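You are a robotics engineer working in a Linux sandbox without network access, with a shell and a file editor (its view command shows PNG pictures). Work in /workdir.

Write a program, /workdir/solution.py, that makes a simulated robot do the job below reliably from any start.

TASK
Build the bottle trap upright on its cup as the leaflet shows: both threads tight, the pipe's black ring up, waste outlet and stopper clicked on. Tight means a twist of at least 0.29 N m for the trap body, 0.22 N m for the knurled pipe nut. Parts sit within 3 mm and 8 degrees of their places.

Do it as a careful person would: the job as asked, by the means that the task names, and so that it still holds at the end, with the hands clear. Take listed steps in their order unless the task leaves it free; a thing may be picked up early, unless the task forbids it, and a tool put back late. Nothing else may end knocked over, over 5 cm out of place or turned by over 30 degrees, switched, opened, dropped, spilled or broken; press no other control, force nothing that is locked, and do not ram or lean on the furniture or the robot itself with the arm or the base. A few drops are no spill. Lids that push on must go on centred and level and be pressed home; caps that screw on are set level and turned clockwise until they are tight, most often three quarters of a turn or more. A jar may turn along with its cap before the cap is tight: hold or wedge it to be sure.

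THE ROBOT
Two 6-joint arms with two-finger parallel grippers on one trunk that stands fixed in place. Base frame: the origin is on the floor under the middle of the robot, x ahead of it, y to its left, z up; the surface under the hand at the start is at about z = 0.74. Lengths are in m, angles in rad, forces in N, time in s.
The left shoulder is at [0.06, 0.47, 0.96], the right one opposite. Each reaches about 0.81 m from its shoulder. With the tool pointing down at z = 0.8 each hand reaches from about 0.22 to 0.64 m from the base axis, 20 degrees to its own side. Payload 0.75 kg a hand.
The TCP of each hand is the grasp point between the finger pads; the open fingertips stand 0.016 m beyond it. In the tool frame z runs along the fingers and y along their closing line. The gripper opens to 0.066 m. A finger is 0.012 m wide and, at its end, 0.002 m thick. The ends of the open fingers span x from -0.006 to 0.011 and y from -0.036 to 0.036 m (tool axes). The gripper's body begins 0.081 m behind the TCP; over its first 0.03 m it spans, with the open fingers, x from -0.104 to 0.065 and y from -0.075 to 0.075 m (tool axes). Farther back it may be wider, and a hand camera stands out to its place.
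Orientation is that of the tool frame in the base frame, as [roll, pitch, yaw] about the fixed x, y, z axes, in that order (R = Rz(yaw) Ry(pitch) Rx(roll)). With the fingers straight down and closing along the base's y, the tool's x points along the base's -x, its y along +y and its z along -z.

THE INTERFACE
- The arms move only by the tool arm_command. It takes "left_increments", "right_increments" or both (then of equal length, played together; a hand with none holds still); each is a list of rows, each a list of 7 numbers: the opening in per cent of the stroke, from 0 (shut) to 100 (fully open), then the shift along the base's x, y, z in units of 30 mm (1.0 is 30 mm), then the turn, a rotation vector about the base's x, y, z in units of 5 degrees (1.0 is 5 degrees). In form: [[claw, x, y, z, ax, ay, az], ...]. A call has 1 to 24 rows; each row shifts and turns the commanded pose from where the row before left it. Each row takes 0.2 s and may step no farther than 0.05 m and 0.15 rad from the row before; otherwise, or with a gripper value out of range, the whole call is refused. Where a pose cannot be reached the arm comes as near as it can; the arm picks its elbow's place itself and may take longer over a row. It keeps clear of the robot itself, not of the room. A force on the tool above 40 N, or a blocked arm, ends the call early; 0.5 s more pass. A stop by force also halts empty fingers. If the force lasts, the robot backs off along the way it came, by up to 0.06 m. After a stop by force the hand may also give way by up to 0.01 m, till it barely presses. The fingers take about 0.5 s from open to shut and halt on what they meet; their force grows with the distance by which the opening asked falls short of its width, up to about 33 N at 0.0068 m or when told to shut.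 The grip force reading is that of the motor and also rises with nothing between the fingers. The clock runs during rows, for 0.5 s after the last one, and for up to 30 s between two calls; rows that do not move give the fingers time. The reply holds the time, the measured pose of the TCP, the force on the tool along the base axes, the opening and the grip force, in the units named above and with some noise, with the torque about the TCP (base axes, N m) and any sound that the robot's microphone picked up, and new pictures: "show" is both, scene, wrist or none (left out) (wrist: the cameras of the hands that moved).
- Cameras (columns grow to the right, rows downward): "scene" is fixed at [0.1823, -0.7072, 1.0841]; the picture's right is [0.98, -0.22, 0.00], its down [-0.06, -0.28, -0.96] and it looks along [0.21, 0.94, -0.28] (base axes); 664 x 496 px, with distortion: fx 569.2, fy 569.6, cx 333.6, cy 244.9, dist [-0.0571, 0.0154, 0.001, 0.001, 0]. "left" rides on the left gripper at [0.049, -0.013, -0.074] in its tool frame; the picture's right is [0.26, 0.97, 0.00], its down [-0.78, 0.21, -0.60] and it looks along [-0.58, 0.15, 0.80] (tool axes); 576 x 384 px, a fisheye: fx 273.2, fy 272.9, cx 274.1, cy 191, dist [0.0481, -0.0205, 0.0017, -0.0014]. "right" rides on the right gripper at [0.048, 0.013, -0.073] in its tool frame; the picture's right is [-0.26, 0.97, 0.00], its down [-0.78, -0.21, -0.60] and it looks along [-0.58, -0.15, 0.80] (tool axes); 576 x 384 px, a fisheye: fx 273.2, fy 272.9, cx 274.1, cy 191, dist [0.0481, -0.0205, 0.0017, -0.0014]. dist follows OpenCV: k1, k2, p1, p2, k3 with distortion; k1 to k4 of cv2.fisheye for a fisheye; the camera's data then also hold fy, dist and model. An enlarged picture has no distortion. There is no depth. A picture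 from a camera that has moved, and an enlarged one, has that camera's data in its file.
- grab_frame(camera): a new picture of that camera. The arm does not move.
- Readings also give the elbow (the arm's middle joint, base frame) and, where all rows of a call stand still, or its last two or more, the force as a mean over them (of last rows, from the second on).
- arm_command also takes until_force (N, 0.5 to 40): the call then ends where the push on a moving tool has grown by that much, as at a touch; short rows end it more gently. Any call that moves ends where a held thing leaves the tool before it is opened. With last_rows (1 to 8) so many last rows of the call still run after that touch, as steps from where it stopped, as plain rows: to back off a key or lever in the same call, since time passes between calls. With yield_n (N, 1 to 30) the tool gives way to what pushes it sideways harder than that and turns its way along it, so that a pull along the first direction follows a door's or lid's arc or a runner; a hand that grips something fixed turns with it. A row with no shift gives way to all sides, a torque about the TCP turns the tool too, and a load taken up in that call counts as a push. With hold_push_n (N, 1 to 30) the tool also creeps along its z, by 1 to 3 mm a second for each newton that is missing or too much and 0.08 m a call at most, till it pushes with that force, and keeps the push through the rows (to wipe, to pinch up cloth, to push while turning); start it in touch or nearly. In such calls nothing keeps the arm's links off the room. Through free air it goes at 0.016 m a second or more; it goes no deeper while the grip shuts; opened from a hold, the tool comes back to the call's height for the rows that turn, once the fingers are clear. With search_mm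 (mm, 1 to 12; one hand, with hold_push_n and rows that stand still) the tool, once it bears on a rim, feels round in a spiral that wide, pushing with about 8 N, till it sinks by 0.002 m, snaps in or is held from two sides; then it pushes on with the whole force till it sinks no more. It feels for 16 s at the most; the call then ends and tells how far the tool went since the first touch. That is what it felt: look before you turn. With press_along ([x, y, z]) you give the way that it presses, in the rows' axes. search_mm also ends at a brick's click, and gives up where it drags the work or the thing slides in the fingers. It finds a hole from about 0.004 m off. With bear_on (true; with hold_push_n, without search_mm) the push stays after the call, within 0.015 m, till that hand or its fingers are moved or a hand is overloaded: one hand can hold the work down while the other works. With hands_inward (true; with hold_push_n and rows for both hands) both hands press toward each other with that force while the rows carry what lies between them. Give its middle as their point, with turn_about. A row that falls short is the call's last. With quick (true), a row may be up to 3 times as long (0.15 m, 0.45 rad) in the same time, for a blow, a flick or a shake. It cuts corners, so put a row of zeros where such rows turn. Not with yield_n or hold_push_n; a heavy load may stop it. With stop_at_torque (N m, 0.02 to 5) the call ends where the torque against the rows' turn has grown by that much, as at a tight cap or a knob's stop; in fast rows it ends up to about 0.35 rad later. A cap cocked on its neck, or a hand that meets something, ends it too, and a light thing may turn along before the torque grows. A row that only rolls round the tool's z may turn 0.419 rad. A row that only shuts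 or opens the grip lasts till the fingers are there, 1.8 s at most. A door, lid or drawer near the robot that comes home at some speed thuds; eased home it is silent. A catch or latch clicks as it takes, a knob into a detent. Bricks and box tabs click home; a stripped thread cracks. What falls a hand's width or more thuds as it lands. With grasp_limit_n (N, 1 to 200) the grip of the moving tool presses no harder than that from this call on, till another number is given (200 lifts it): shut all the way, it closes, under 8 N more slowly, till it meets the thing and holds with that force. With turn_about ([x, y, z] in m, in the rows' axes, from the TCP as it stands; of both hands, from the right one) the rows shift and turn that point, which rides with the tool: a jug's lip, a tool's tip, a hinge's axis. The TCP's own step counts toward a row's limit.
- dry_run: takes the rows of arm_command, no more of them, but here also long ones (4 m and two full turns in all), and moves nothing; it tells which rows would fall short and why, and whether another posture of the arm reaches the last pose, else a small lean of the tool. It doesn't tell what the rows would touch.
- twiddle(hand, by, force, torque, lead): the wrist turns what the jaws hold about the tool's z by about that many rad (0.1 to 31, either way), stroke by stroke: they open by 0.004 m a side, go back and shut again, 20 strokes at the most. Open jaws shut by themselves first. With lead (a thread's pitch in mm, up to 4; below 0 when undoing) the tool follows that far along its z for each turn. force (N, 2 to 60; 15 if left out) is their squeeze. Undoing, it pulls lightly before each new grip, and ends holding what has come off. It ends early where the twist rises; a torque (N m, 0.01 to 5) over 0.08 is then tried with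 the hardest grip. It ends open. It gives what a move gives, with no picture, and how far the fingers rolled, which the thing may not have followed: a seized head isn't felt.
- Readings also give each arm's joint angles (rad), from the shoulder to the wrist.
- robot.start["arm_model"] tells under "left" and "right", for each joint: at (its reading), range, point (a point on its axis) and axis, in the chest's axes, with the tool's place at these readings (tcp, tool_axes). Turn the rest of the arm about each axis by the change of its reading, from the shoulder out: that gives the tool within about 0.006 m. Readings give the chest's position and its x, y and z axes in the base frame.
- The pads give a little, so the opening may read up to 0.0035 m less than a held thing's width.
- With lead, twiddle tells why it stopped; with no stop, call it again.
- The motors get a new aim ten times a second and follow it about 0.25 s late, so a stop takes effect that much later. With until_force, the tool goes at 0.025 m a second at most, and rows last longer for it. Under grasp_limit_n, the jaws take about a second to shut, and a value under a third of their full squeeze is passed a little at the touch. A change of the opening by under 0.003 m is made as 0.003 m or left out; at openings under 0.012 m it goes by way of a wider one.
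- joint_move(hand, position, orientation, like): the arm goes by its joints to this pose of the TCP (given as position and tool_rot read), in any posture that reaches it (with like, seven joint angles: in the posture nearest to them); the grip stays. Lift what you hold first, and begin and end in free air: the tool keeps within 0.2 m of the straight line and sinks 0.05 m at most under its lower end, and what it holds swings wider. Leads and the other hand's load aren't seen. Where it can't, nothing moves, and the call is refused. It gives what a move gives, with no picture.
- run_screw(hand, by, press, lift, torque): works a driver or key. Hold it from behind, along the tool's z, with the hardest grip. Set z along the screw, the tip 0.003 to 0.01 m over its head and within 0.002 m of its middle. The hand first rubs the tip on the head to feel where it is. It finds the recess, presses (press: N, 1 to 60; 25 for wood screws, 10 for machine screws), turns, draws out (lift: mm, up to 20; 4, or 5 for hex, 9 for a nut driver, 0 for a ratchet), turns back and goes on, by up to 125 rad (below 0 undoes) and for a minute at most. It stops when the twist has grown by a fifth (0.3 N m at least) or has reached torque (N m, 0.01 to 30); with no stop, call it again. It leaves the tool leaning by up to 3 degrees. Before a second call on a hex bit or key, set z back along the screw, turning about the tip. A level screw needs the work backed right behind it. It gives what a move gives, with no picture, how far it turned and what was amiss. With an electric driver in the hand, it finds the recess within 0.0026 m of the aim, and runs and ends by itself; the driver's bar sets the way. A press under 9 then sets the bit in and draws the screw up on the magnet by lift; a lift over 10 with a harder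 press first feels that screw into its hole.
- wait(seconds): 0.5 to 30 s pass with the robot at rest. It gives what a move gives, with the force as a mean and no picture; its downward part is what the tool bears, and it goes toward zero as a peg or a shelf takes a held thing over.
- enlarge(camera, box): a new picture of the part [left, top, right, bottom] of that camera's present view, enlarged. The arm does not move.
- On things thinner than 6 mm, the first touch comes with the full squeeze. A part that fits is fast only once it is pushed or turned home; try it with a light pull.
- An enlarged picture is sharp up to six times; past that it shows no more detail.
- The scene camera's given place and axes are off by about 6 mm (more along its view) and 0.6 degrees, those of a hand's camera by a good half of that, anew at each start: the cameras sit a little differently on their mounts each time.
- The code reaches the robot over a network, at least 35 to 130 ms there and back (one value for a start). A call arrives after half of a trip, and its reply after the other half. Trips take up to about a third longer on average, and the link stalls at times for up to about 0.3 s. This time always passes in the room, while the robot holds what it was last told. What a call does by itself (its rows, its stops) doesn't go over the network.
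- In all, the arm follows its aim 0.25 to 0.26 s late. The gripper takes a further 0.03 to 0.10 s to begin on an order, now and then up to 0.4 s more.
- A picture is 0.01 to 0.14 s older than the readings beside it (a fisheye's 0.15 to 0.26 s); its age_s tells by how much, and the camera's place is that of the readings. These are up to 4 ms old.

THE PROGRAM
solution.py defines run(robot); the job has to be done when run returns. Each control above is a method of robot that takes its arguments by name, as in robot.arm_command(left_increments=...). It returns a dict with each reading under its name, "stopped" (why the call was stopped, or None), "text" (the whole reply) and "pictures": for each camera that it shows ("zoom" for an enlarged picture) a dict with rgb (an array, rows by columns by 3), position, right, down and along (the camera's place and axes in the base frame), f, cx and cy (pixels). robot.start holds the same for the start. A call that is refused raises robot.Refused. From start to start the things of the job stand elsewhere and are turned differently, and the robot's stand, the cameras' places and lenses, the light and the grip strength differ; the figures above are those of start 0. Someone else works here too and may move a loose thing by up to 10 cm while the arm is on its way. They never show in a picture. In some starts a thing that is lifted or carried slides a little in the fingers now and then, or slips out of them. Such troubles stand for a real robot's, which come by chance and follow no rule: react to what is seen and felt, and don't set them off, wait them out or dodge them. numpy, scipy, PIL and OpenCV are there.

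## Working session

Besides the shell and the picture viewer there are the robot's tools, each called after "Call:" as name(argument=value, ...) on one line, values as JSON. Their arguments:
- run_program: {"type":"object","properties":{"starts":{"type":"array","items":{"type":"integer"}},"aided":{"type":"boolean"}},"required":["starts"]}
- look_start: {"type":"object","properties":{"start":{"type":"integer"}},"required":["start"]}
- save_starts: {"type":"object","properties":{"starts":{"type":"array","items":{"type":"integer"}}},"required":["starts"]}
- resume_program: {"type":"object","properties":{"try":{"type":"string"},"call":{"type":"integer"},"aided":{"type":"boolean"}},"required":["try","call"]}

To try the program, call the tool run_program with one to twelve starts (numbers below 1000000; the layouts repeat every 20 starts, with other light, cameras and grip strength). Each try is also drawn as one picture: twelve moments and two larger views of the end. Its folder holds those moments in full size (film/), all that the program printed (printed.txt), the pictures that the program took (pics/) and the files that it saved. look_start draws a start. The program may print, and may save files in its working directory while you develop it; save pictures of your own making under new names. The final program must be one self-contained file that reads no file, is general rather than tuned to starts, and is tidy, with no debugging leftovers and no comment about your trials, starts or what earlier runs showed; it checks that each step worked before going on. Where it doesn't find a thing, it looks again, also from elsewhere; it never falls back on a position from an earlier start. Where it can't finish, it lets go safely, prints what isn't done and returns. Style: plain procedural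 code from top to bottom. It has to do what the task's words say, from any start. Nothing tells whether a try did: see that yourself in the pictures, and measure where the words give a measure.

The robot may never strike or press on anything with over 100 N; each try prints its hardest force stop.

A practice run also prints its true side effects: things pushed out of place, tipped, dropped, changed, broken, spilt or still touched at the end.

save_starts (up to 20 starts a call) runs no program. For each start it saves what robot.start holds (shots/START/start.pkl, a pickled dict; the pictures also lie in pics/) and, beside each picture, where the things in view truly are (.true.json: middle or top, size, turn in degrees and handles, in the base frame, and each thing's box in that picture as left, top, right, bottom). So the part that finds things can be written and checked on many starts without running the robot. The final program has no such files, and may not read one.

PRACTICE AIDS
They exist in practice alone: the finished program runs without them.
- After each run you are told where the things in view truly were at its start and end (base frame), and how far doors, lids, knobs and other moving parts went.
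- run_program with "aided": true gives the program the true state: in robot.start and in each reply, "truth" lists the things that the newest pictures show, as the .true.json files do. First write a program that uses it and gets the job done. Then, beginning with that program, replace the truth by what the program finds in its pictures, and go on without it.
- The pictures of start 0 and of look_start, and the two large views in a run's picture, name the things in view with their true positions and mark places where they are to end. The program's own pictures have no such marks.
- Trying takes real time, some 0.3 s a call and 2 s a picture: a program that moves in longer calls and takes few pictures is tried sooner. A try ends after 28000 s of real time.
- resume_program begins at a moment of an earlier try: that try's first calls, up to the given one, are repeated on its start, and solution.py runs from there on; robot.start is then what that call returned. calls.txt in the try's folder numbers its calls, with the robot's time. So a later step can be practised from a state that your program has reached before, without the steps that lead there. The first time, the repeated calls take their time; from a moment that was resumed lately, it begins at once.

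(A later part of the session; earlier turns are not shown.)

```bash
cd /workdir && cat dev/p5_see.py; cat dev/p1_geo.py; cut -c1-220 dev/p2_shapes.py
```

```text
def placed(thing, origin, axes):
    """A thing given in a frame, in the frame in which that one has this origin and these axes."""
    spout = thing.get("spout")
    return {**thing, "base": origin + axes @ thing["base"], "axis": axes @ thing["axis"], "spout": None if spout is None else axes @ spout}


def in_tool(hand, thing):
    at, tool, _ = pose(hand)
    return placed(thing, -tool.T @ at, tool.T)


def in_room(hand, thing):
    return placed(thing, *pose(hand)[:2])


def standing(name, base):
    return {"parts": {name: 0.0}, "base": base, "axis": UP}


def hand_view(hand, picture, q=None):
    """A hand's picture with the true place of its camera and of the fingers that may hide something in it."""
    fingers = []
    for owner in (other(hand), hand):
        at, tool, _ = pose(owner, q if owner == hand else None)
        fingers += [(at + side * tool[:, 1] * reading(owner, "finger_gap") / 2, tool * [1, side, 1]) for side in (-1, 1)]
    return make_view(picture, at + tool @ arms[hand]["eye"], tool @ arms[hand]["eye_axes"], fingers)


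def look_at(hand, centre, radius):
    """An enlarged view of a ball in the room from a hand's camera."""
    at, tool, _ = pose(hand)
    lens = {**arms[hand]["lens"], "at": at + tool @ arms[hand]["eye"], "axes": tool @ arms[hand]["eye_axes"]}
    half = int(np.clip(lens["f"] * math.atan(radius / np.linalg.norm(centre - lens["at"])), 40, 150))
    u, v = np.clip(project(lens, centre), half, np.array(lens["size"]) - half).astype(int).tolist()
    return hand_view(hand, call("enlarge", camera=hand, box=[u - half, v - half, u + half, v + half])["pictures"]["zoom"])


def look(hand, thing, margin):
    return look_at(hand, middle_of(thing), math.hypot(height_of(thing) / 2, 0.028) + margin)


def calibrate_mount(hand):
    picture = call("enlarge", camera=hand, box=[140, 60, 420, 340])["pictures"]["zoom"]
    eye, match = find_mount(picture, arms[hand]["eye"], arms[hand]["eye_axes"], reading(hand, "finger_gap"))
    if match > 0.7:
        arms[hand]["eye"] = eye
    return match > 0.7


def calibrate_joints():
    """Fit the offsets of the joint readings so that all sightings of standing parts agree, upright and at their heights."""
    marks = sorted({sighting["mark"] for sighting in sightings})
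    spread = np.array(([0.03, 0.015, 0.015, 0.05, 0.04, 0.05] + [0.004, 0.004, 0.002]) * 2)
    places = np.zeros((len(marks), 2))
    for round_ in range(4):
        rows = [np.eye(18, 18 + 2 * len(marks)) / spread[:, None]]
        errors = [-np.concatenate([arms[hand][key] for hand in HANDS for key in ("offset", "shift")]) / spread]
        for sighting in sightings:
            at, tool, jacobian = pose(sighting["hand"], sighting["q"], sighting["point"])
            axis, first, mark = tool @ sighting["axis"], 9 * HANDS.index(sighting["hand"]), marks.index(sighting["mark"])
            row = np.zeros((5, 18 + 2 * len(marks)))
            row[:3, first:first + 9] = np.hstack([jacobian[:3], np.eye(3)])
            row[3:, first:first + 6] = np.cross(jacobian[3:].T, axis).T[:2]
            row[:2, 18 + 2 * mark:20 + 2 * mark] = -np.eye(2)
            error = (np.r_[places[mark], sighting["height"], 0, 0] - np.r_[at, axis[:2]]) / sighting["spread"]
            weight = 1 / np.sqrt(1 + (error / 2.5) ** 2) if round_ else np.ones(5)
            rows.append(row * (weight / sighting["spread"])[:, None])
            errors.append(error * weight)
        step = np.linalg.lstsq(np.vstack(rows), np.concatenate(errors), rcond=None)[0]
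        places += step[18:].reshape(-1, 2)
        for hand, part in zip(HANDS, (step[:9], step[9:18])):
            arms[hand]["offset"] += part[:6]
            arms[hand]["shift"] += part[6:]


def note(hand, name, found, same):
    """Keep the place of a thing, and learn the arms' offsets from it if it stands; same tells that it has not moved since it was last noted."""
    local, height = in_tool(hand, found), height_of(found)
    point = local["base"] + height * local["axis"]
    distance = np.linalg.norm(point - arms[hand]["eye"])
    mark = things[name]["seen"]["mark"] if same and "seen" in things[name] else len(sightings)
    sighting = {
        "hand": hand, "q": joints(hand), "local": local, "point": point, "axis": local["axis"], "mark": mark, "height": FLOORS[name] + height,
        "spread": np.array([0.0003 + 0.005 * distance] * 2 + [(0.0006 if name == "cup" else 0.0015) + 0.008 * distance] + [0.005 if height > 0.03 else 0.01] * 2),
    }
    things[name] = {"parts": found["parts"], "seen": sighting}
    if name not in fallen and abs(found["base"][2] - FLOORS[name]) < 0.035:
        sightings.append(sighting)
        calibrate_joints()
    for key, thing in things.items():
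        if "seen" in thing:
            now = placed(thing["seen"]["local"], *pose(thing["seen"]["hand"], thing["seen"]["q"])[:2])
            axis = now["axis"] if key in fallen and now["axis"][2] < 0.995 else UP
            thing.update(base=middle_of(now) - axis * height_of(now) / 2, axis=axis, spout=now["spout"])


def is_credible(found):
    """Whether a fit is good enough to be the thing itself."""
    name = name_of(found)
    if len(found["parts"]) > 1:
        return found["match"] > 0.48
    if name in fallen:
        return found["match"] > 0.5 and found["all round"] > 0.54
    return found["match"] > (0.55 if name == "body" else 0.65)


def recognise(hand, name, guess, span, lying=False):
    """A thing as a hand's camera sees it near a guess, or lying there in any pose; None if it is not there."""
    view, lean = look(hand, guess, span), 0.015 if len(guess["parts"]) > 1 and is_upright(guess) else 0.05
    neighbours = [thing for key, thing in things.items() if key != name and np.linalg.norm(thing["base"] - guess["base"]) < 0.12]
    fits = lying_fits(view, guess["parts"], middle_of(guess), neighbours) if lying else [fit(view, guess, neighbours, span, min(span, 0.024), lean)]
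    return max((found for found in fits if is_credible(found) and colour_fits(view, found, neighbours)), key=evidence, default=None)


def see(hand, name, span=0.012, still=0.01):
    """Look at a thing where it was last seen; gives how far off it is, or None if it is not there."""
    guess = things[name]
    found = recognise(hand, name, guess, span)
    if found is None:
        return None
    off = np.linalg.norm(found["base"] - guess["base"])
    note(hand, name, found, off < still)
    return off


def overlook(hand, spot):
    """Take a hand to where its camera has a wide view round a spot on the table, and take a picture."""
    spot = np.r_[spot[:2], TABLE]
    back = max(np.clip(reach(hand, spot) - 0.25, -0.05, 0.17), reach(hand, spot) - 0.58)
    travel(hand, TCP, upright(math.atan((back + 0.065) / 0.34) - 0.27), spot - outward(hand, spot) * back + UP * 0.28)
    return call("grab_frame", camera=hand)["pictures"][hand]


def known_clouds(view, others):
    """Clouds of points that cover some things and the rims of the trays."""
    clouds = [part_edges(*solid, view["at"], 0.004)[0] for thing in others for solid in solids(thing)]
    for middle, axes in state.get("trays", ()):
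        corners = middle + np.array([[1, 1], [1, -1], [-1, -1], [-1, 1]]) * TRAY_HALF @ axes
        for rim in np.linspace(corners, np.roll(corners, 1, 0), 8, axis=1):
            clouds += [rim[k:k + 2] for k in range(7)]
    return clouds


def search(hand, picture, name, parts, spot):
    """Find a thing in a wide picture that a hand has just taken, and make sure of it by an enlarged one."""
    view, others, lying = hand_view(hand, picture), [thing for key, thing in things.items() if key != name], name in fallen
    if lying:
        guesses = candidates(view, lying_poses(parts, rest_tilts(parts)), spot, 0.2, 0.2, known_clouds(view, others))
        guesses = [guess for guess in guesses if any(reach(owner, middle_of(guess)) < REACH[owner] + 0.02 for owner in HANDS)]
    else:
        guesses = candidates(view, [{"parts": parts, "base": UP * FLOORS[name], "axis": UP}], spot, 0.28, 0.25)
    taken, tries = [middle_of(thing) - view["at"] for thing in others], 4 if lying else 3
    for guess in guesses:
        ray = middle_of(guess) - view["at"]
        if tries and all(np.linalg.norm(np.cross(unit(ray), known)) > 0.028 for known in taken):
            found = recognise(hand, name, guess, 0.035 if lying else 0.022, lying)
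            if found is not None:
                note(hand, name, found, False)
                return True
            taken.append(ray)
            tries -= 1
    return False


def new_angle(key):
    """A small step aside, a different one for each search but the first, so that no search repeats the views of another."""
    attempts[key] += 1
    return 0.04 * (attempts[key] > 1) * heading(2.4 * attempts[key] - 2.4)[:2]


def find_again(hand, thing):
    """Search for a thing that is not where it was, first round its last place; if it is not seen standing there, it may have fallen over."""
    name = name_of(thing)
    things.pop(name, None)
    missing[name] = thing
    eyes = [eye for eye in (hand, other(hand)) if not arms[eye]["held"]]
    for wide in (True, True) if name in fallen else (False, True, True):
        aside = new_angle(name)
        spots = thing["base"][:2] + aside + np.array([[0, 0], [-0.06, 0.08], [-0.06, -0.08], [0.08, 0]])
        places = [(eye, spot) for spot in spots for eye in [eye for eye in eyes if reach(eye, spot) < 0.75][:1]]
        places += [(eye, spot + aside) for eye in eyes for spot in SURVEY[eye] if wide]
        for eye, spot in places:
            if search(eye, overlook(eye, spot), name, thing["parts"], spot):
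                del missing[name]
                return
        fallen.add(name)
    raise LookupError(f"the {name} is not to be found")


def survey():
    """Find all parts and both trays, and tie the two arms together by the cup; each new attempt looks from other places."""
    things.clear()
    sightings.clear()
    aside, shots = new_angle("survey"), {}
    for hand in HANDS:
        names, shots[hand] = [name for name in GRIPS if GRIPS[name]["hand"] == hand], []
        for count, spot in enumerate(SURVEY[hand] + aside):
            if count >= 2 and all(name in things for name in names):
                break
            picture = overlook(hand, spot)
            shots[hand].append((picture, joints(hand)))
            for name in names:
                if name not in things and (name != "cup" or "body" in things):
                    search(hand, picture, name, {name: 0.0}, spot)
                elif name in things and name != "cup" and count == 1 and in_sight(hand_view(hand, picture), things[name]["base"] + 0.03 * np.eye(3), []).all():
                    see(hand, name, 0.02, 0.03)
        unseen = [name for name in names if name not in things]
        if unseen:
            fallen.update(unseen if attempts["survey"] > 1 else ())
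            raise RuntimeError(f"the {unseen[0]} is not to be found")
    for hand in HANDS:
        overlook(hand, things["cup"]["base"])
    for hand in HANDS:
        if see(hand, "cup", 0.03, 0.05) is None:
            raise RuntimeError("the cup is not seen by both hands")
    state["homes"] = {name: np.r_[thing["base"][:2], FLOORS[name]] for name, thing in things.items()}
    state["trays"] = [
        find_tray([hand_view(hand, *shot) for shot in shots[hand]], np.mean([things[name]["base"] for name in GRIPS if GRIPS[name]["hand"] == hand and name != "cup"], 0))
        for hand in HANDS
    ]
    return True
import itertools
import math
from collections import Counter

import cv2
import numpy as np
from scipy.spatial import ConvexHull
from scipy.spatial.distance import cdist
from scipy.spatial.transform import Rotation

UP = np.array([0.0, 0.0, 1.0])
HANDS = ("left", "right")
TABLE = 0.74
TRAY_FLOOR = 0.745
TRAY_RIM = 0.751
TRUNK_EDGE = np.array([0.176, 0.835])
WIDE = 0.066
TCP = np.zeros(3)
STIFFNESS = np.array([43.0, 265.0, 227.0, 10.4, 37.0, 10.4])
SAG = np.array([0.0, 16.5, 10.5, 0.0, 0.0, 0.0]) / 1000
FRICTION = np.array([2.5, 12.6, 7.5, 3.6, 4.3, 1.5]) / 1000
SCATTER = np.array([0.00055] * 3 + [0.0022] * 3)

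state = {}
arms = {}
things = {}
sightings = []
missing = {}
fallen = set()
attempts = Counter()

# Half cross-sections of the parts as (radius, height, marks) in mm. R marks a rim that shows as an edge,
# S a face that gives a silhouette.
SECTIONS = {
    "cup": [(0, 0, ""), (25.3, 0, ""), (26, 0.8, "RS"), (26, 41.2, ""), (26.9, 41.2, "RS"), (26.9, 44.5, "R"), (22.5, 44.5, "RS"), (22.5, 58.9, "R"), (21.5, 60, "R"), (19.4, 60, "R"), (19.4, 40.9, "R"), (21.9, 40.9, ""),
    "seal": [(23.7, 0, "R"), (26.5, 0, ""), (27.1, 0.4, "RS"), (27.1, 4.8, "R"), (26.6, 5.1, ""), (23.7, 5.1, "R")],
    "washer": [(17.2, 0, "R"), (19.6, 0, ""), (20.1, 0.3, "RS"), (20.1, 5.6, "R"), (19.5, 6.1, ""), (17.2, 6.1, "R")],
    "body": [(23.5, 0, ""), (26.8, 0, ""), (27.3, 0.4, "RS"), (27.3, 16.3, "R"), (25.5, 16.3, "S"), (25.5, 60.2, "R"), (23, 62.8, ""), (20.4, 62.8, "RS"), (20.4, 75.3, "R"), (19.6, 76.2, "R"), (17.7, 76.2, "R"), (17.7, 6
    "spout": [(13.3, 20, ""), (17.1, 20, "S"), (16.9, 56, "R"), (13.3, 56, "R")],
    "pipe": [(12.8, 0, ""), (14.8, 0, ""), (16, 0.9, "RS"), (16, 89.2, "RS"), (16, 94.8, "RS"), (16, 98.8, "R"), (14.8, 100, "R"), (12.8, 100, "R")],
    "nut": [(21.6, 0, "R"), (25, 0, "RS"), (25, 18.6, "R"), (23.6, 20.1, "R"), (16.6, 20.1, "R"), (16.6, 16.7, "R"), (21.6, 16.7, "")],
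    "outlet": [(17, 0, "R"), (20.1, 0, "R"), (20.5, 0.4, "S"), (20.5, 37.3, "R"), (29, 37.3, "RS"), (29, 38.7, "R"), (27.8, 40, "R"), (18.4, 40, "R"), (17.1, 36.9, "R"), (17.1, 17.1, ""), (11.8, 17.1, "R"), (11.8, 14.2, 
    "sieve": [(0, 0, ""), (15.3, 0, ""), (16.2, 1.2, "RS"), (16.2, 10.8, "R"), (12.3, 10.8, "R"), (12.3, 2, ""), (4.5, 2, "S"), (4.5, 32.8, "R"), (3.5, 33.9, "R"), (0, 33.9, "")],
    "stopper": [(0, 8, ""), (5, 8, ""), (6, 0, "R"), (11.4, 0, "R"), (11.9, 1.1, "S"), (11.9, 8, "R"), (26.3, 8, "R"), (26.9, 8.7, "S"), (26.9, 14.8, "RS"), (22.4, 16.6, "S"), (16.1, 17.8, "S"), (9, 18.7, "S"), (0, 19, "
}
PROFILES = {name: np.array([corner[:2] for corner in section]) / 1000 for name, section in SECTIONS.items()}
EXTENTS = {name: profile.max(0) for name, profile in PROFILES.items()}
SPOUT_HEIGHT = 0.04
TRAY_HALF = np.array([0.14, 0.095])

# The colour of a part on circles of its skin, given as (radius, height) in mm.
COLOURS = {
    "seal": ("black", [(27.3, 2.5), (25.3, 5.3)]),
    "washer": ("blue", [(20.3, 3), (18.6, 6.3)]),
    "pipe": ("black", [(16.2, 92)]),
    "sieve": ("green", [(4.7, 30), (14.3, 11), (14.3, -0.2)]),
}

# Boxes that make up a hand behind its fingers, as ranges of x, y and z in tool axes: the two cameras, the rail and the wrist.
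HAND_BOXES = (((49, 68), (-25, 25), (-90, -68)), ((-104, -25), (-25, 25), (-140, -100)), ((-18, 18), (-77, 77), (-103, -81)), ((-25, 25), (-25, 25), (-230, -130)))
HAND_BODY = np.vstack([np.stack(np.meshgrid(*(np.linspace(low, high, (high - low) // 26 + 2) for low, high in box)), -1).reshape(-1, 3) for box in HAND_BOXES]) / 1000

# How each part is held: by which hand, the point of the tool that goes to the part's axis, its height on the part,
# the opening round the part before and after, and the opening read in the grip. Rings are taken by their wall.
GRIPS = {
    "body": {"hand": "left", "point": (0, 0, 0.016), "height": 0.0655, "open": WIDE, "gap": 0.039},
    "washer": {"hand": "left", "point": (0.0034, -0.01855, 0.016), "height": 0.0025, "open": 0.016, "gap": 0.003},
    "seal": {"hand": "left", "point": (0.0034, -0.0252, 0.016), "height": 0.002, "open": 0.016, "gap": 0.0036},
    "cup": {"hand": "left", "point": (0.0034, 0, 0.016), "height": 0.049, "open": WIDE, "gap": 0.044},
    "sieve": {"hand": "right", "point": (0.0034, 0, 0.011), "height": 0.029, "open": 0.02, "gap": 0.008},
    "nut": {"hand": "right", "point": (0.0034, 0, 0.010), "height": 0.012, "open": WIDE, "gap": 0.0486},
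    "outlet": {"hand": "right", "point": (0.0034, 0, 0.008), "height": 0.038, "open": WIDE, "gap": 0.056},
    "pipe": {"hand": "right", "point": (0.0034, 0, 0.010), "height": 0.045, "open": WIDE, "gap": 0.030},
    "stopper": {"hand": "right", "point": (0.0034, 0, 0.010), "height": 0.011, "open": WIDE, "gap": 0.0525},
}

# The tilts in degrees at which a part that has fallen may lie, and where it can then be pinched: by a hand that comes
# from the side of its top or of its foot, at which height, and how wide it is there.
RESTS = {"cup": (90, 180), "body": (92, 152, 180), "pipe": (90, 180), "nut": (90, 180), "outlet": (77, 180), "sieve": (90, 118), "stopper": (28, 90, 180)}
PINCHES = {
    "cup": (("top", 0.030, 0.052), ("foot", 0.020, 0.052)),
    "body": (("top", 0.072, 0.041), ("foot", 0.010, 0.0545)),
    "pipe": (("top", 0.055, 0.032), ("foot", 0.045, 0.032), ("top", 0.075, 0.032), ("foot", 0.025, 0.032), ("top", 0.035, 0.032)),
    "nut": (("top", 0.011, 0.050), ("foot", 0.009, 0.050)),
    "outlet": (("top", 0.038, 0.058), ("foot", 0.018, 0.041)),
    "sieve": (("top", 0.007, 0.0324), ("foot", 0.005, 0.0324)),
    "stopper": (("top", 0.012, 0.0538), ("foot", 0.011, 0.0538)),
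}
PINCH_POINT = np.array([0.0034, 0, 0.011])
FLOORS = {**dict.fromkeys(GRIPS, TRAY_FLOOR), "cup": TABLE, "seal": TABLE + 0.013, "washer": TABLE + 0.013}
REACH = {"left": 0.6, "right": 0.72}
SURVEY = {
    "left": ((0.32, 0.36), (0.30, 0.18), (0.45, 0.42), (0.45, 0.12), (0.42, 0.28)),
    "right": ((0.31, -0.1), (0.31, 0.06), (0.45, -0.05), (0.30, -0.22), (0.45, -0.2)),
}
PARKING = {"left": np.array([0.3, 0.3, 1.02]), "right": np.array([0.3, -0.24, 1.02])}

# The right hand holds the cup against the twist from the side, low and tilted.
HOLD_POINT = np.array([0.0034, 0, 0.013])
HOLD_TILT = math.radians(61)
HOLD_HEIGHT = 0.036

# Heights of each part's foot above the table: where it must be centred to go on, where it is let go, where it comes
# to rest and how much higher it may stay, and where it ends once it is screwed or clicked home. The rings are let go
# with the fingertips just over the mouth.
FITS_AT = {
    "seal": {"mouth": 0.060, "release": None, "rest": 0.0446, "slack": 0.008, "home": 0.0446},
    "body": {"mouth": 0.060, "release": 0.0555, "rest": 0.0555, "slack": 0.0025, "home": 0.050},
    "pipe": {"mouth": 0.126, "release": 0.090, "rest": 0.069, "slack": 0.003, "home": 0.069},
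    "washer": {"mouth": 0.169, "release": None, "rest": 0.126, "slack": 0.02, "home": 0.126},
    "nut": {"mouth": 0.152, "release": 0.124, "rest": 0.122, "slack": 0.004, "home": 0.1159},
    "outlet": {"mouth": 0.169, "release": 0.158, "rest": 0.156, "slack": 0.003, "home": 0.155},
    "sieve": {"mouth": 0.195, "release": 0.176, "rest": 0.1722, "slack": 0.003, "home": 0.1722},
    "stopper": {"mouth": 0.206, "release": 0.2005, "rest": 0.199, "slack": 0.003, "home": 0.198},
}
# For the threads: the twist they need, and the fingertips' height on the part that is turned and the opening there.
THREADS = {"body": {"twist": 0.29, "height": 0.0655, "gap": 0.039}, "nut": {"twist": 0.22, "height": 0.007, "gap": 0.0484}}
PITCH = 0.002
STROKE = 5.8
TIPS = np.array([0.0, 0.0, 0.016])
TIP_MIDDLE = np.array([0.0034, 0.0, 0.016])
# The opening with which the fingertips press on the parts that click.
CLICKS = {"outlet": 0.045, "stopper": 0.012}
```

```bash
cd /workdir && cat dev/p3_vis.py; sed -n 300,312p dev/p6_job.py; cat dev/dbg.py; cat dev/tr.sh
```

```text
# Corners of a finger in tool axes, y counted from its side of the gap.
FINGER = np.array([[x, y, z] for z, xs, ys in ((16, (-1.5, 8.3), (0, 1.9)), (-14, (-12, 14.4), (2.9, 15)), (-45, (-23, 28), (5.9, 29)), (-85, (-25, 25), (9, 30))) for x in xs for y in ys]) / 1000
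FINGER_FACES = np.unique(ConvexHull(FINGER).equations.round(6), axis=0)
FINGER_EDGES = ((3, 7), (2, 0), (0, 4))


def unit(vector):
    return np.asarray(vector, float) / np.linalg.norm(vector)


def heading(angle):
    return np.array([math.cos(angle), math.sin(angle), 0.0])


def turn(vector):
    return Rotation.from_rotvec(vector).as_matrix()


def turn_between(a, b):
    return Rotation.from_matrix(b @ a.T).as_rotvec()


def nearest_rotation(matrix):
    u, _, vt = np.linalg.svd(matrix)
    return u @ vt


def across(axis, hint):
    first = hint - axis * (hint @ axis)
    first = unit(first if np.linalg.norm(first) > 1e-9 else np.cross(axis, [0.6, 0.8, 0.0]))
    return first, np.cross(axis, first)


def project(view, points):
    local = (np.asarray(points) - view["at"]) @ view["axes"]
    x, y, z = local[..., 0], local[..., 1], local[..., 2]
    if view.get("model") == "fisheye":
        radius = np.hypot(x, y) + 1e-12
        angle = np.arctan2(radius, z)
        k, a2 = view["dist"], angle * angle
        scale = angle * (1 + a2 * (k[0] + a2 * (k[1] + a2 * (k[2] + a2 * k[3])))) / radius
    else:
        scale = 1 / np.maximum(z, 1e-4)
    return np.stack([view["cx"] + view["f"] * scale * x, view["cy"] + view.get("fy", view["f"]) * scale * y], -1)


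def make_view(picture, at, axes, fingers=()):
    smooth = cv2.GaussianBlur(np.sqrt(picture["rgb"].astype(np.float32) + 8) * 16, (0, 0), 0.9)
    return {**picture, "at": at, "axes": axes, "fingers": fingers, "smooth": smooth}


def inside(view, pixels, margin=4):
    height, width = view["rgb"].shape[:2]
    return (pixels[..., 0] > margin) & (pixels[..., 0] < width - margin) & (pixels[..., 1] > margin) & (pixels[..., 1] < height - margin)


def behind_fingers(view, points):
    hit = np.zeros(len(points), bool)
    for origin, axes in view["fingers"]:
        normals = FINGER_FACES[:, :3] @ axes.T
        start = normals @ (view["at"] - origin) + FINGER_FACES[:, 3] - 0.0007
        rate = (points - view["at"]) @ normals.T
        crossing = -start / np.where(np.abs(rate) < 1e-12, 1e-12, rate)
        enter, leave = np.where(rate < 0, crossing, 0).max(1), np.where(rate >= 0, crossing, 1).min(1)
        hit |= enter < np.minimum(leave, 1)
    return hit


def behind_part(name, base, axis, eye, points):
    """Which points a turned part hides from the eye."""
    profile = PROFILES[name]
    start, ray = points - base, eye - points
    z0, dz = start @ axis, ray @ axis
    a = (ray * ray).sum(1) - dz * dz
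    b = (start * ray).sum(1) - z0 * dz
    c = (start * start).sum(1) - z0 * z0
    r1, z1 = profile[:, :1], profile[:, 1:]
    r2, z2 = np.roll(r1, -1, 0), np.roll(z1, -1, 0)
    rise = np.where(np.abs(z2 - z1) < 2e-6, 2e-6, z2 - z1)
    slope = (r2 - r1) / rise
    r0, dr = r1 + slope * (z0 - z1), slope * dz
    qa, qb, qc = a - dr * dr, b - r0 * dr, c - r0 * r0
    disc = qb * qb - qa * qc
    root = np.sqrt(np.maximum(disc, 0))
    hit = np.zeros(len(points), bool)
    for sign in (-1, 1):
        t = (-qb + sign * root) / np.where(np.abs(qa) < 1e-14, 1e-14, qa)
        share = (z0 + t * dz - z1) / rise
        hit |= ((disc > 0) & (t > 0) & (t < 1) & (share >= 0) & (share <= 1)).any(0)
    return hit


def part_edges(name, base, axis, eye, spacing):
    """Points and tangents on the rims and the silhouette of a turned part."""
    profile = PROFILES[name]
    e1, e2 = across(axis, eye - base)
    far, high = (eye - base) @ e1, (eye - base) @ axis
    step = np.roll(profile, -1, 0) - profile
    normal = np.stack([step[:, 1], -step[:, 0]], 1) / np.linalg.norm(step, axis=1)[:, None]
    rows = [np.zeros((0, 10))]
    for i, (_, _, marks) in enumerate(SECTIONS[name]):
        (r, z), (nr, nz) = profile[i], normal[i]
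        if "R" in marks:
            count = max(16, int(2 * math.pi * r / spacing))
            phi = (np.arange(count) + 0.5) * 2 * math.pi / count
            rows.append(np.stack(np.broadcast_arrays(phi, r, z, *unit(normal[i] + normal[i - 1]), 1.0, 0.0, 0.0, i, 0.0), 1))
        if "S" in marks and abs(cosine := (r - nz * (high - z) / nr) / max(far, 1e-6)) < 0.97:
            length = np.linalg.norm(step[i])
            count = max(1, int(length / spacing))
            share = np.tile((np.arange(count) + 0.5) / count, 2)
            phi = np.repeat([1, -1], count) * math.acos(cosine)
            rows.append(np.stack(np.broadcast_arrays(phi, r + share * step[i, 0], z + share * step[i, 1], nr, nz, 0.0, *step[i] / length, i, share), 1))
    phi, r, z, nr, nz, tphi, tr, tz, corner, share = np.vstack(rows).T[:, :, None]
    radial = np.cos(phi) * e1 + np.sin(phi) * e2
    return base + r * radial + z * axis, tphi * np.cross(axis, radial) + tr * radial + tz * axis, nr * radial + nz * axis, np.hstack([corner, share, radial])


def solids(thing):
    """The turned solids of a thing: name, foot and axis of each."""
    found = [(name, thing["base"] + height * thing["axis"], thing["axis"]) for name, height in thing["parts"].items()]
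    if "body" in thing["parts"] and thing.get("spout") is not None:
        found.append(("spout", thing["base"] + (thing["parts"]["body"] + SPOUT_HEIGHT) * thing["axis"], across(thing["axis"], thing["spout"])[0]))
    return found


def in_sight(view, points, things):
    seen = inside(view, project(view, points)) & ~behind_fingers(view, points)
    for thing in things:
        for solid in solids(thing):
            seen[seen] = ~behind_part(*solid, view["at"], points[seen])
    return seen


def outline(view, thing, spacing, others=()):
    """The edge points of a thing that the camera sees, with their tangents."""
    points, tangents, outward, _ = map(np.vstack, zip(*(part_edges(*solid, view["at"], spacing) for solid in solids(thing))))
    seen = in_sight(view, points + 1e-4 * outward, [thing, *others])
    return points[seen], tangents[seen]


def edge_normals(view, points, tangents):
    pixels = project(view, points)
    along = project(view, points + 1e-4 * tangents) - pixels
    along /= np.linalg.norm(along, axis=-1)[..., None] + 1e-12
    return pixels, np.stack([-along[..., 1], along[..., 0]], -1)


def find_edges(view, pixels, normals, reach):
    """Offsets and strengths of the strongest edges on the normal through each pixel."""
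    offsets = np.arange(-reach - 2, reach + 3, dtype=float)
    line = 0
    for side in (-2, 0, 2):
        at = (pixels + side * normals[:, ::-1] * [1, -1])[:, None] + offsets[:, None] * normals[:, None]
        line = line + cv2.remap(view["smooth"], at.astype(np.float32), None, cv2.INTER_LINEAR, borderMode=cv2.BORDER_REPLICATE) / 3
    slope = np.linalg.norm(line[:, 2:] - line[:, :-2], axis=2) / 2
    before, here, after = slope[:, :-2], slope[:, 1:-1], slope[:, 2:]
    peak = np.where((here > before) & (here >= after), here, 0)
    shift = offsets[2:-2] + np.clip(0.5 * (before - after) / np.minimum(before - 2 * here + after, -1e-9), -0.5, 0.5)
    best = np.argsort(-peak, 1)[:, :5]
    peak = np.take_along_axis(peak, best, 1)
    return np.take_along_axis(shift, best, 1), peak ** 2 / (peak ** 2 + 1.5 ** 2)


def edge_field(view, blur):
    """Smoothed edge direction of each pixel as a double-angle vector."""
    gx = cv2.Sobel(view["smooth"], cv2.CV_32F, 1, 0) / 8
    gy = cv2.Sobel(view["smooth"], cv2.CV_32F, 0, 1) / 8
    xx, yy, xy = (gx * gx).sum(2), (gy * gy).sum(2), (gx * gy).sum(2)
    return cv2.GaussianBlur(np.dstack([xx - yy, 2 * xy]) / (xx + yy + 14)[..., None], (0, 0), blur)


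def edge_score(field, pixels, normals, weights=None):
    value = cv2.remap(field, pixels.astype(np.float32), None, cv2.INTER_LINEAR)
    nx, ny = normals[..., 0], normals[..., 1]
    return np.average(value[..., 0] * (nx * nx - ny * ny) + value[..., 1] * 2 * nx * ny, -1, weights)


def balance(pixels, normals):
    """Weights that give all sides of an outline the same say, however many rims crowd on one of them."""
    facing = normals * np.sign(((pixels - (pixels.min(0) + pixels.max(0)) / 2) * normals).sum(1) + 1e-9)[:, None]
    return 1 / (np.maximum(facing @ facing.T, 0) ** 4).sum(1)


def snap(view, points, tangents, centre, blur, stiffness, pull):
    """The shift and turn about centre that lay model edges on the picture's edges, and how well each point then matches."""
    pixels, normals = edge_normals(view, points, tangents)
    offsets, strengths = find_edges(view, pixels, normals, int(3 * blur + 2))
    slope = np.stack([((project(view, points + 1e-5 * e) - pixels) * normals).sum(1) / 1e-5 for e in np.eye(3)], 1)
    jacobian = np.hstack([slope, np.cross(points - centre, slope)])
    move = np.zeros(6)
    for _ in range(6):
        belief = strengths * np.exp(-0.5 * ((offsets - (jacobian @ move)[:, None]) / blur) ** 2)
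        belief /= (belief.sum(1)[:, None] + 0.15) * blur ** 2
        move = np.linalg.solve(jacobian.T @ (belief.sum(1)[:, None] * jacobian) + np.diag(stiffness), jacobian.T @ (belief * offsets).sum(1) + stiffness * pull)
    return move, (strengths * np.exp(-0.5 * ((offsets - (jacobian @ move)[:, None]) / 1.2) ** 2)).max(1)


def name_of(thing):
    return next(iter(thing["parts"]))


def height_of(thing):
    return max(height + EXTENTS[name][1] for name, height in thing["parts"].items())


def middle_of(thing):
    return thing["base"] + thing["axis"] * height_of(thing) / 2


def lowest(thing):
    return min(base[2] + (PROFILES[name] @ [-math.hypot(*axis[:2]), axis[2]]).min() for name, base, axis in solids(thing))


def is_upright(thing):
    return thing["axis"][2] > 0.92


def rest_tilts(parts):
    return np.radians((0, *RESTS.get(list(parts)[-1], ())))


def lying_poses(parts, tilts):
    """The poses in which a thing touches the table at these tilts, its middle over the origin."""
    poses = []
    for tilt in tilts:
        for yaw in np.radians(np.arange(0, 360, 10) if 0 < tilt < 3 else [0]):
            thing = {"parts": parts, "base": np.zeros(3), "axis": heading(yaw) * math.sin(tilt) + UP * math.cos(tilt)}
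            poses.append({**thing, "base": UP * (TABLE + 0.003 - lowest(thing)) - middle_of(thing) * [1, 1, 0]})
    return poses


def refine(view, thing, others=(), blurs=(5, 3, 2, 1.3, 1, 1), lean=0.05, upright=None):
    thing, upright = dict(thing), thing["axis"] if upright is None else upright
    stiffness = np.array([1e4, 1e4, 1e4, *[10 / lean ** 2] * 3])
    for blur in blurs:
        points, tangents = outline(view, thing, 0.001, others)
        thing["count"] = len(points)
        if len(points) < 30:
            return {**thing, "match": 0.0}
        centre = points.mean(0)
        move, matches = snap(view, points, tangents, centre, blur, stiffness, np.r_[0, 0, 0, np.cross(thing["axis"], upright)])
        thing["base"], thing["axis"] = centre + move[:3] + turn(move[3:]) @ (thing["base"] - centre), turn(move[3:]) @ thing["axis"]
    return {**thing, "match": matches.mean(), "all round": np.average(matches, weights=balance(*edge_normals(view, points, tangents)))}


def find_spout(view, thing, others=(), near=None):
    """The way in which the picture best shows the spout of a thing's body pointing, near a given way or any."""
    field = edge_field(view, 0.0008 * view["f"] / np.linalg.norm(thing["base"] - view["at"]))
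    e1, e2 = across(thing["axis"], view["at"] - thing["base"])

    def merit(way):
        trial = {**thing, "spout": way}
        points, tangents, outward, _ = part_edges(*solids(trial)[-1], view["at"], 0.002)
        seen = in_sight(view, points + 1e-4 * outward, [trial, *others])
        return (edge_score(field, *edge_normals(view, points[None, seen], tangents[seen]))[0] - 0.15) * seen.sum() if seen.any() else 0

    ways = [math.cos(angle) * e1 + math.sin(angle) * e2 for angle in np.arange(0, 2 * math.pi, 0.04)]
    return max((way for way in ways if near is None or way @ near > 0.97 * (ways @ near).max()), key=merit)


def fit(view, thing, others=(), span=0.012, depth=0.012, lean=0.05):
    """The place and axis near the given ones at which a thing best matches the picture."""
    spout, thing = thing.get("spout") if thing.get("gripped") else None, {**thing, "spout": None}
    points, tangents = outline(view, thing, 0.003, others)
    if len(points) < 10:
        return {**thing, "match": 0.0, "count": 0}
    ray = points.mean(0) - view["at"]
    e1, e2 = across(unit(ray), view["axes"][:, 0])
    field = edge_field(view, max(1, 0.0006 * view["f"] / np.linalg.norm(ray)))
    grid = np.arange(-span, span + 1e-9, 0.001)
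    plane = (grid[:, None, None] * e1 + grid[:, None] * e2).reshape(-1, 3)
    starts = []
    for deep in np.linspace(-depth, depth, 2 * math.ceil(depth / 0.004) + 1):
        shifts = plane + deep * unit(ray)
        scores = edge_score(field, *edge_normals(view, points + shifts[:, None], tangents))
        starts.append((scores.max(), shifts[scores.argmax()]))
    starts.sort(key=lambda start: -start[0])
    found = max((refine(view, {**thing, "base": thing["base"] + shift}, others, lean=lean) for _, shift in starts[:4]), key=lambda found: found["match"])
    if "body" in thing["parts"] and found["match"] > 0.3:
        spouted = refine(view, {**found, "spout": find_spout(view, found, others, spout)}, others, (3, 2, 1.3, 1), lean, thing["axis"])
        return max({**found, "spout": spout}, spouted, key=lambda found: found["match"])
    return found


def find_mount(picture, at, axes, gap):
    """Where a hand's camera sits in tool axes, from the edges of the fingers in its picture."""
    view = make_view(picture, at, axes)
    share = np.linspace(0.08, 0.92, 16)[:, None]
    edges = [((FINGER[a] + [0, gap / 2, 0]) * [1, side, 1], (FINGER[b] - FINGER[a]) * [1, side, 1]) for side in (-1, 1) for a, b in FINGER_EDGES]
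    points = np.vstack([start + share * way for start, way in edges])
    tangents = np.repeat([unit(way) for _, way in edges], len(share), 0)
    grid = np.arange(-0.0105, 0.011, 0.00075)
    shifts = np.stack(np.meshgrid(grid, grid, grid), -1).reshape(-1, 3)
    view["at"] = at - shifts[edge_score(edge_field(view, 2.0), *edge_normals(view, points + shifts[:, None], tangents)).argmax()]
    for blur in (3, 2, 1, 1):
        seen = inside(view, project(view, points))
        move, matches = snap(view, points[seen], tangents[seen], view["at"], blur, np.array([1e4] * 3 + [1e9] * 3), np.zeros(6))
        view["at"] = view["at"] - move[:3]
    return view["at"], matches.mean()


def candidates(view, models, spot, extent, least, known=()):
    """The models, shifted over the table round a spot to where their outlines match the picture outside some known clouds of points, the best first."""
    field = edge_field(view, 0.0012 * view["f"] / np.linalg.norm(np.r_[spot[:2], TABLE] - view["at"]))
    for cloud in known:
        hull = cv2.convexHull(project(view, cloud).astype(np.int32))
        cv2.polylines(cv2.fillConvexPoly(field, hull, 0), [hull], True, 0, 11)
    fine, coarse = np.arange(-0.019, 0.02, 0.002), np.arange(-extent, extent + 0.01, 0.04)
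    shifts = np.stack(np.meshgrid(fine, fine, [0.0]), -1).reshape(-1, 3)
    cells = np.stack(np.meshgrid(spot[0] + coarse, spot[1] + coarse, [0.0]), -1).reshape(-1, 3)
    cells = cells[(cells[:, 0] > 0.19) & (cells[:, 0] < 0.65)]
    scored = []
    for model in models:
        for cell in cells[inside(view, project(view, cells + middle_of(model)))]:
            points, tangents = outline({**view, "fingers": ()}, {**model, "base": model["base"] + cell}, 0.004)
            if len(points) >= 15:
                pixels, normals = edge_normals(view, points, tangents)
                scores = edge_score(field, project(view, points + shifts[:, None]), normals, balance(pixels, normals))
                if scores.max() > least and in_sight(view, points + shifts[scores.argmax()], []).mean() > 0.75:
                    scored.append((scores.max(), {**model, "base": model["base"] + cell + shifts[scores.argmax()]}))
    return [model for _, model in sorted(scored, key=lambda pair: -pair[0])]


def lying_fits(view, parts, spot, others):
    """Fits of a thing that has fallen near a spot, from the poses in which it rests by itself and those in which it may lean on something."""
    leans, fits = np.radians(np.arange(12, 170 if list(parts)[-1] in RESTS else 40, 12)), []
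    for tilts, count in [([tilt], 3) for tilt in rest_tilts(parts)] + [(leans, 12)]:
        starts = []
        for start in candidates(view, lying_poses(parts, tilts), spot, 0.02, 0.1):
            if len(starts) < count and all(start["axis"] @ taken["axis"] < 0.975 for taken in starts):
                starts.append(start)
        fits += [fit(view, start, others, 0.005, 0.012, 0.1) for start in starts]
    best = sorted((found for found in fits if found["count"] > 100), key=evidence)[-4:]
    fits += [fit(view, found, others, 0.004, 0.008, 0.1) for found in best]
    return [found for found in fits if found["count"] > 100 and -0.012 < lowest(found) - TABLE < 0.022]


def evidence(found):
    """How much speaks for a fit; a tilt at which the thing must lean on something counts less."""
    rests = np.abs(rest_tilts(found["parts"]) - math.acos(np.clip(found["axis"][2], -1, 1))).min() < 0.18
    return (found["all round"] - 0.35) * found["count"] * (1 if rests else 0.7)


def colour_fits(view, thing, others=()):
    """Whether a part has its own colour where the picture shows it."""
    name = name_of(thing)
    if name not in COLOURS:
        return True
    colour, circles = COLOURS[name]
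    e1, e2 = across(thing["axis"], view["at"] - thing["base"])
    points = np.array([thing["base"] + (r * (math.cos(angle) * e1 + math.sin(angle) * e2) + z * thing["axis"]) / 1000 for r, z in circles for angle in np.arange(0, 6.28, 0.1)])
    points = points[in_sight(view, points, [thing, *others])]
    if len(points) < 5:
        return False
    columns, rows = project(view, points).round().astype(int).T
    red, green, blue = np.median(view["rgb"][rows, columns], 0)
    return {"black": green < 0.55 * np.percentile(view["rgb"][..., 1], 80), "blue": blue > 1.1 * red, "green": green > 1.08 * max(red, blue)}[colour]


def find_tray(views, near):
    """The middle and the two level axes of the tray whose rim matches these pictures best."""
    grid, share = np.arange(-0.05, 0.051, 0.004), np.linspace(-0.85, 0.85, 12)[:, None]
    middles = np.stack(np.meshgrid(near[0] + grid, near[1] + grid, TRAY_RIM), -1).reshape(-1, 3)
    fields, found = [edge_field(view, 2.0) for view in views], []
    for angle in np.arange(0, math.pi, 0.035):
        axes = np.array([heading(angle), heading(angle + math.pi / 2)])
        halves = axes * TRAY_HALF[:, None]
        points = np.vstack([side * halves[k] + share * halves[1 - k] for k in (0, 1) for side in (-1, 1)])
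        tangents = np.repeat(axes[::-1], 2 * len(share), 0)
        scores = sum(edge_score(field, project(view, middles[:, None] + points), edge_normals(view, middles.mean(0) + points, tangents)[1]) for view, field in zip(views, fields))
        found.append((scores.max(), middles[scores.argmax()], axes))
    return max(found, key=lambda tray: tray[0])[1:]
        if q is not None:
            attempts[key] += 1
            return hand, grip, tool, q
    raise LookupError(f"the {name} lies where no hand can take it")


def pinch(name):
    """Pick a part up however it lies; gives the hand that holds it, or None if that is to be tried anew."""
    hand, grip, tool, q = best_pinch(name)
    park(other(hand))
    arms[hand]["opening"] = WIDE
    swing(hand, q)
    for back, span in ((0.035, 0.025), (0.0, 0.012)):

import pickle,copy,base64,time,traceback
np.set_printoptions(precision=1, suppress=True, linewidth=220)
TRUE={'cup':'trap cup','seal':'cup seal','washer':'pipe washer','body':'trap body','pipe':'inlet pipe','nut':'knurled pipe nut','outlet':'waste outlet','sieve':'hair sieve','stopper':'mushroom stopper'}
LOG=[]; FITS=[]; MOVES=[]; TRACE=[]; DEV={'n':0,'truth':{},'t0':time.time(),'depth':0}; _call=call; _fit=fit; _follow=follow
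def log(*a): TRACE.append(f"{DEV['n']:4d} "+'  '*DEV['depth']+' '.join(str(x) for x in a))
def call(name, **kw):
    r=_call(name, **kw); DEV['n']+=1
    LOG.append(dict(n=DEV['n'],name=name,kw=kw,r={k:v for k,v in r.items() if k not in('pictures','text')},cmd={h:arms[h].get('command') for h in arms}))
    if r.get('truth'): DEV['truth'].update({t['name']:{**t,'n':DEV['n']} for t in r['truth']})
    if r['stopped']: log('STOP',r['stopped'])
    extra=[l for l in r['text'].split('\n') if l and not l.startswith(('left_','right_','t:','chest','left joints','right joints','stops so far')) and name not in('enlarge','grab_frame')]
    if extra: log('TEXT',extra)
    return r
def true_base(n):
    t=DEV['truth'].get(TRUE[n])
    if t is None: return np.zeros(3)
    y=np.radians(t['yaw']); return np.array([*t['centre'][:2],t['foot_top_z'][0]])-heading(y)*0.0135*(n=='body')
def truth_of(n):
    t=DEV['truth'].get(TRUE[n]); return '' if t is None else f"[{n} {true_base(n)*1e3} yaw {t['yaw']} tilt {t['tilt']} @{t['n']}]"
def slim(t): return {k:v for k,v in t.items() if k!='seen'}
def fit(view,thing,others=(),*a,**kw):
    if a[-1:]==(0.15,): return _fit(view,thing,others,*a,**kw)
    t=_fit(view,thing,others,*a,**kw); v={k:w for k,w in view.items() if k not in('smooth','rgb')}
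    v['rgb']=FITS[-1]['view']['rgb'] if FITS and FITS[-1]['n']==DEV['n'] else cv2.imencode('.jpg',view['rgb'],[1,93])[1].tobytes()
    FITS.append(dict(n=DEV['n'],view=v,guess=slim(thing),thing=slim(t),others=[slim(o) for o in others],a=a,kw=kw)); n=list(t['parts'])
    log(f"fit {n[0]}{'+'+n[-1] if len(n)>1 else ''} base {t['base']*1e3} moved {(t['base']-thing['base'])*1e3} axis {np.degrees(t['axis'][:2]) if t['axis'][2]>0.95 else 'T%.0f/%.0f'%(np.degrees(np.arccos(np.clip(t['axis'][2],-1,1))),np.degrees(np.arctan2(t['axis'][1],t['axis'][0])))} m {t['match']:.2f}"+('' if t.get('spout') is None else f" sp {np.degrees(np.arctan2(t['spout'][1],t['spout'][0])):.0f}/{DEV['truth'].get('trap body',{}).get('yaw')}"),truth_of(n[0]))
    return t
def follow(hand,path,learn=True):
    b=joints(hand); lag=arms[hand]['lag'].copy(); c0=arms[hand]['command'].copy(); _follow(hand,path,learn); err=pose(hand)[0]-pose(hand,path[-1])[0]
    MOVES.append(dict(n=DEV['n'],hand=hand,begin=b,path=np.array(path),now=joints(hand),lag=lag,cmd0=c0,cmd=arms[hand]['command'].copy(),learn=learn,held=arms[hand].get('held') is not None,err=err))
    log(f"{hand} -> {pose(hand)[0]*1e3} rows {len(path)} err {err*1e3} q {np.degrees(joints(hand)).round()} F {reading(hand,'force')}")
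def rep(h,tag=''):
    p,R,_=pose(h); log(f"{tag} {h} tcp={p*1e3} lag={((joints(h)-arms[h]['command'])*1e3).round(0)} F={reading(h,'force')} M={reading(h,'moment')} gap={reading(h,'finger_gap')} grip={reading(h,'grasp_force')}")
def brief(x):
    if isinstance(x,np.ndarray): return str(x*1e3) if x.size<=3 else 'array'
    if isinstance(x,dict): return '{'+'+'.join(x['parts'])+'}' if 'parts' in x else '{}'
    if isinstance(x,(tuple,list)): return '('+', '.join(brief(y) for y in x)+')'
    return f'{x:.4f}' if isinstance(x,float) else str(x)
def checkpoint(name):
    log('CHECKPOINT',name,DEV['n'])
    pickle.dump(dict(dev={**DEV,'depth':0},state={k:v for k,v in state.items() if k not in('robot','reading')},reading={k:v for k,v in state['reading'].items() if k!='pictures'},arms=arms,sightings=sightings,things=things,fallen=fallen),open(f"ck_{DEV['n']:04d}_{name}.pkl",'wb'))
def traced(name,after=None,ck=False):
    if name not in globals(): return
    f=globals()[name]
    def g(*a,**k):
        if ck and DEV['depth']==0: checkpoint(name+'_'+'_'.join(x for x in a if isinstance(x,str)))
        log(f"> {name}{brief(a)} t={state.get('reading',{}).get('t')} real={time.time()-DEV['t0']:.0f}"); DEV['depth']+=1
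        try: r=f(*a,**k)
        except Exception as e: log('EXC',repr(e), traceback.format_exc() if type(e) not in (RuntimeError,LookupError) else ''); raise
        finally: DEV['depth']-=1
        if r is not None: log(f'< {name}',brief(r))
        if after: after(*a)
        return r
    globals()[name]=g
def show_things(*a):
    for n,t in things.items(): log(f"   {n} {t['base']*1e3} err {(t['base']-true_base(n))*1e3}")
    for h in HANDS: log('   offsets',h,np.degrees(arms[h]['offset']),arms[h]['shift']*1e3)
def save():
    open('trace.txt','w').write('\n'.join(TRACE)+'\n')
    pickle.dump(dict(log=LOG,moves=MOVES,fits=FITS,arms=arms,sightings=sightings,things=things,trays=state.get('trays')),open('log.pkl','wb'))
def restore(robot):
    d=pickle.loads(base64.b64decode(RESUME)); state.update(d['state'],robot=robot,reading=d['reading']); arms.update(d['arms']); sightings[:]=d['sightings']; things.update(d['things']); fallen.update(d.get('fallen',())); DEV.update(d['dev'],t0=time.time())
traced('survey',show_things,True)
for name in ('shift_trap','add','screw','press'): traced(name,None,True)
traced('park')
for name in ('find_again','search','choose_site','take','set_on','gauge','seated','tighten','grip_top','hold_cup','watch','inspect','best_tilt','recover','calibrate_mount','find_trap','approach','put_down','twist','thread_left','run_down','aim_spout','free_roll','clear_hands','make_room','best_pinch','pinch','setting_pose','set_down','swing','find_askew','stroke_down','is_handy','withdraw'): traced(name)
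_play=play
def play(h,cs):
    _play(h,cs)
    if len(cs)==4 and np.allclose(cs[0],cs[3]): rep(h,'step')
_set_grip=set_grip
def set_grip(h,o):
    _set_grip(h,o); rep(h,f'grip {o}')
_run=globals().get('run')
def run(robot):
    try: (main if 'main' in globals() else _run)(robot)
    except Exception as e: log(traceback.format_exc()); print('CRASH',repr(e)[:100])
    finally: save(); print('real',round(time.time()-DEV['t0']))
#!/bin/bash
# tr.sh RUN from to [minmatch digit] : compact trace
awk -v a=$2 -v b=$3 '$1>=a && $1<=b' /workdir/runs/$1/trace.txt | grep -v '> is_handy\|> swing\|> park\|> watch\|> best_\|> gauge\|> setting_pose\|< search\|> inspect\|< inspect\|CHECKP' | sed 's/  */ /g; s/ t=[0-9.]* real=[0-9]*//; s/\[ /[/g; s/\. / /g; s/\.\]/]/g; s/ @[0-9]*//' | cut -c1-${W:-170} | awk -v m=${4:-0} '/ fit /{ match($0,/ m [0-9.]+/); if (substr($0,RSTART+3,4)+0>=m) print; next} {print}'
```

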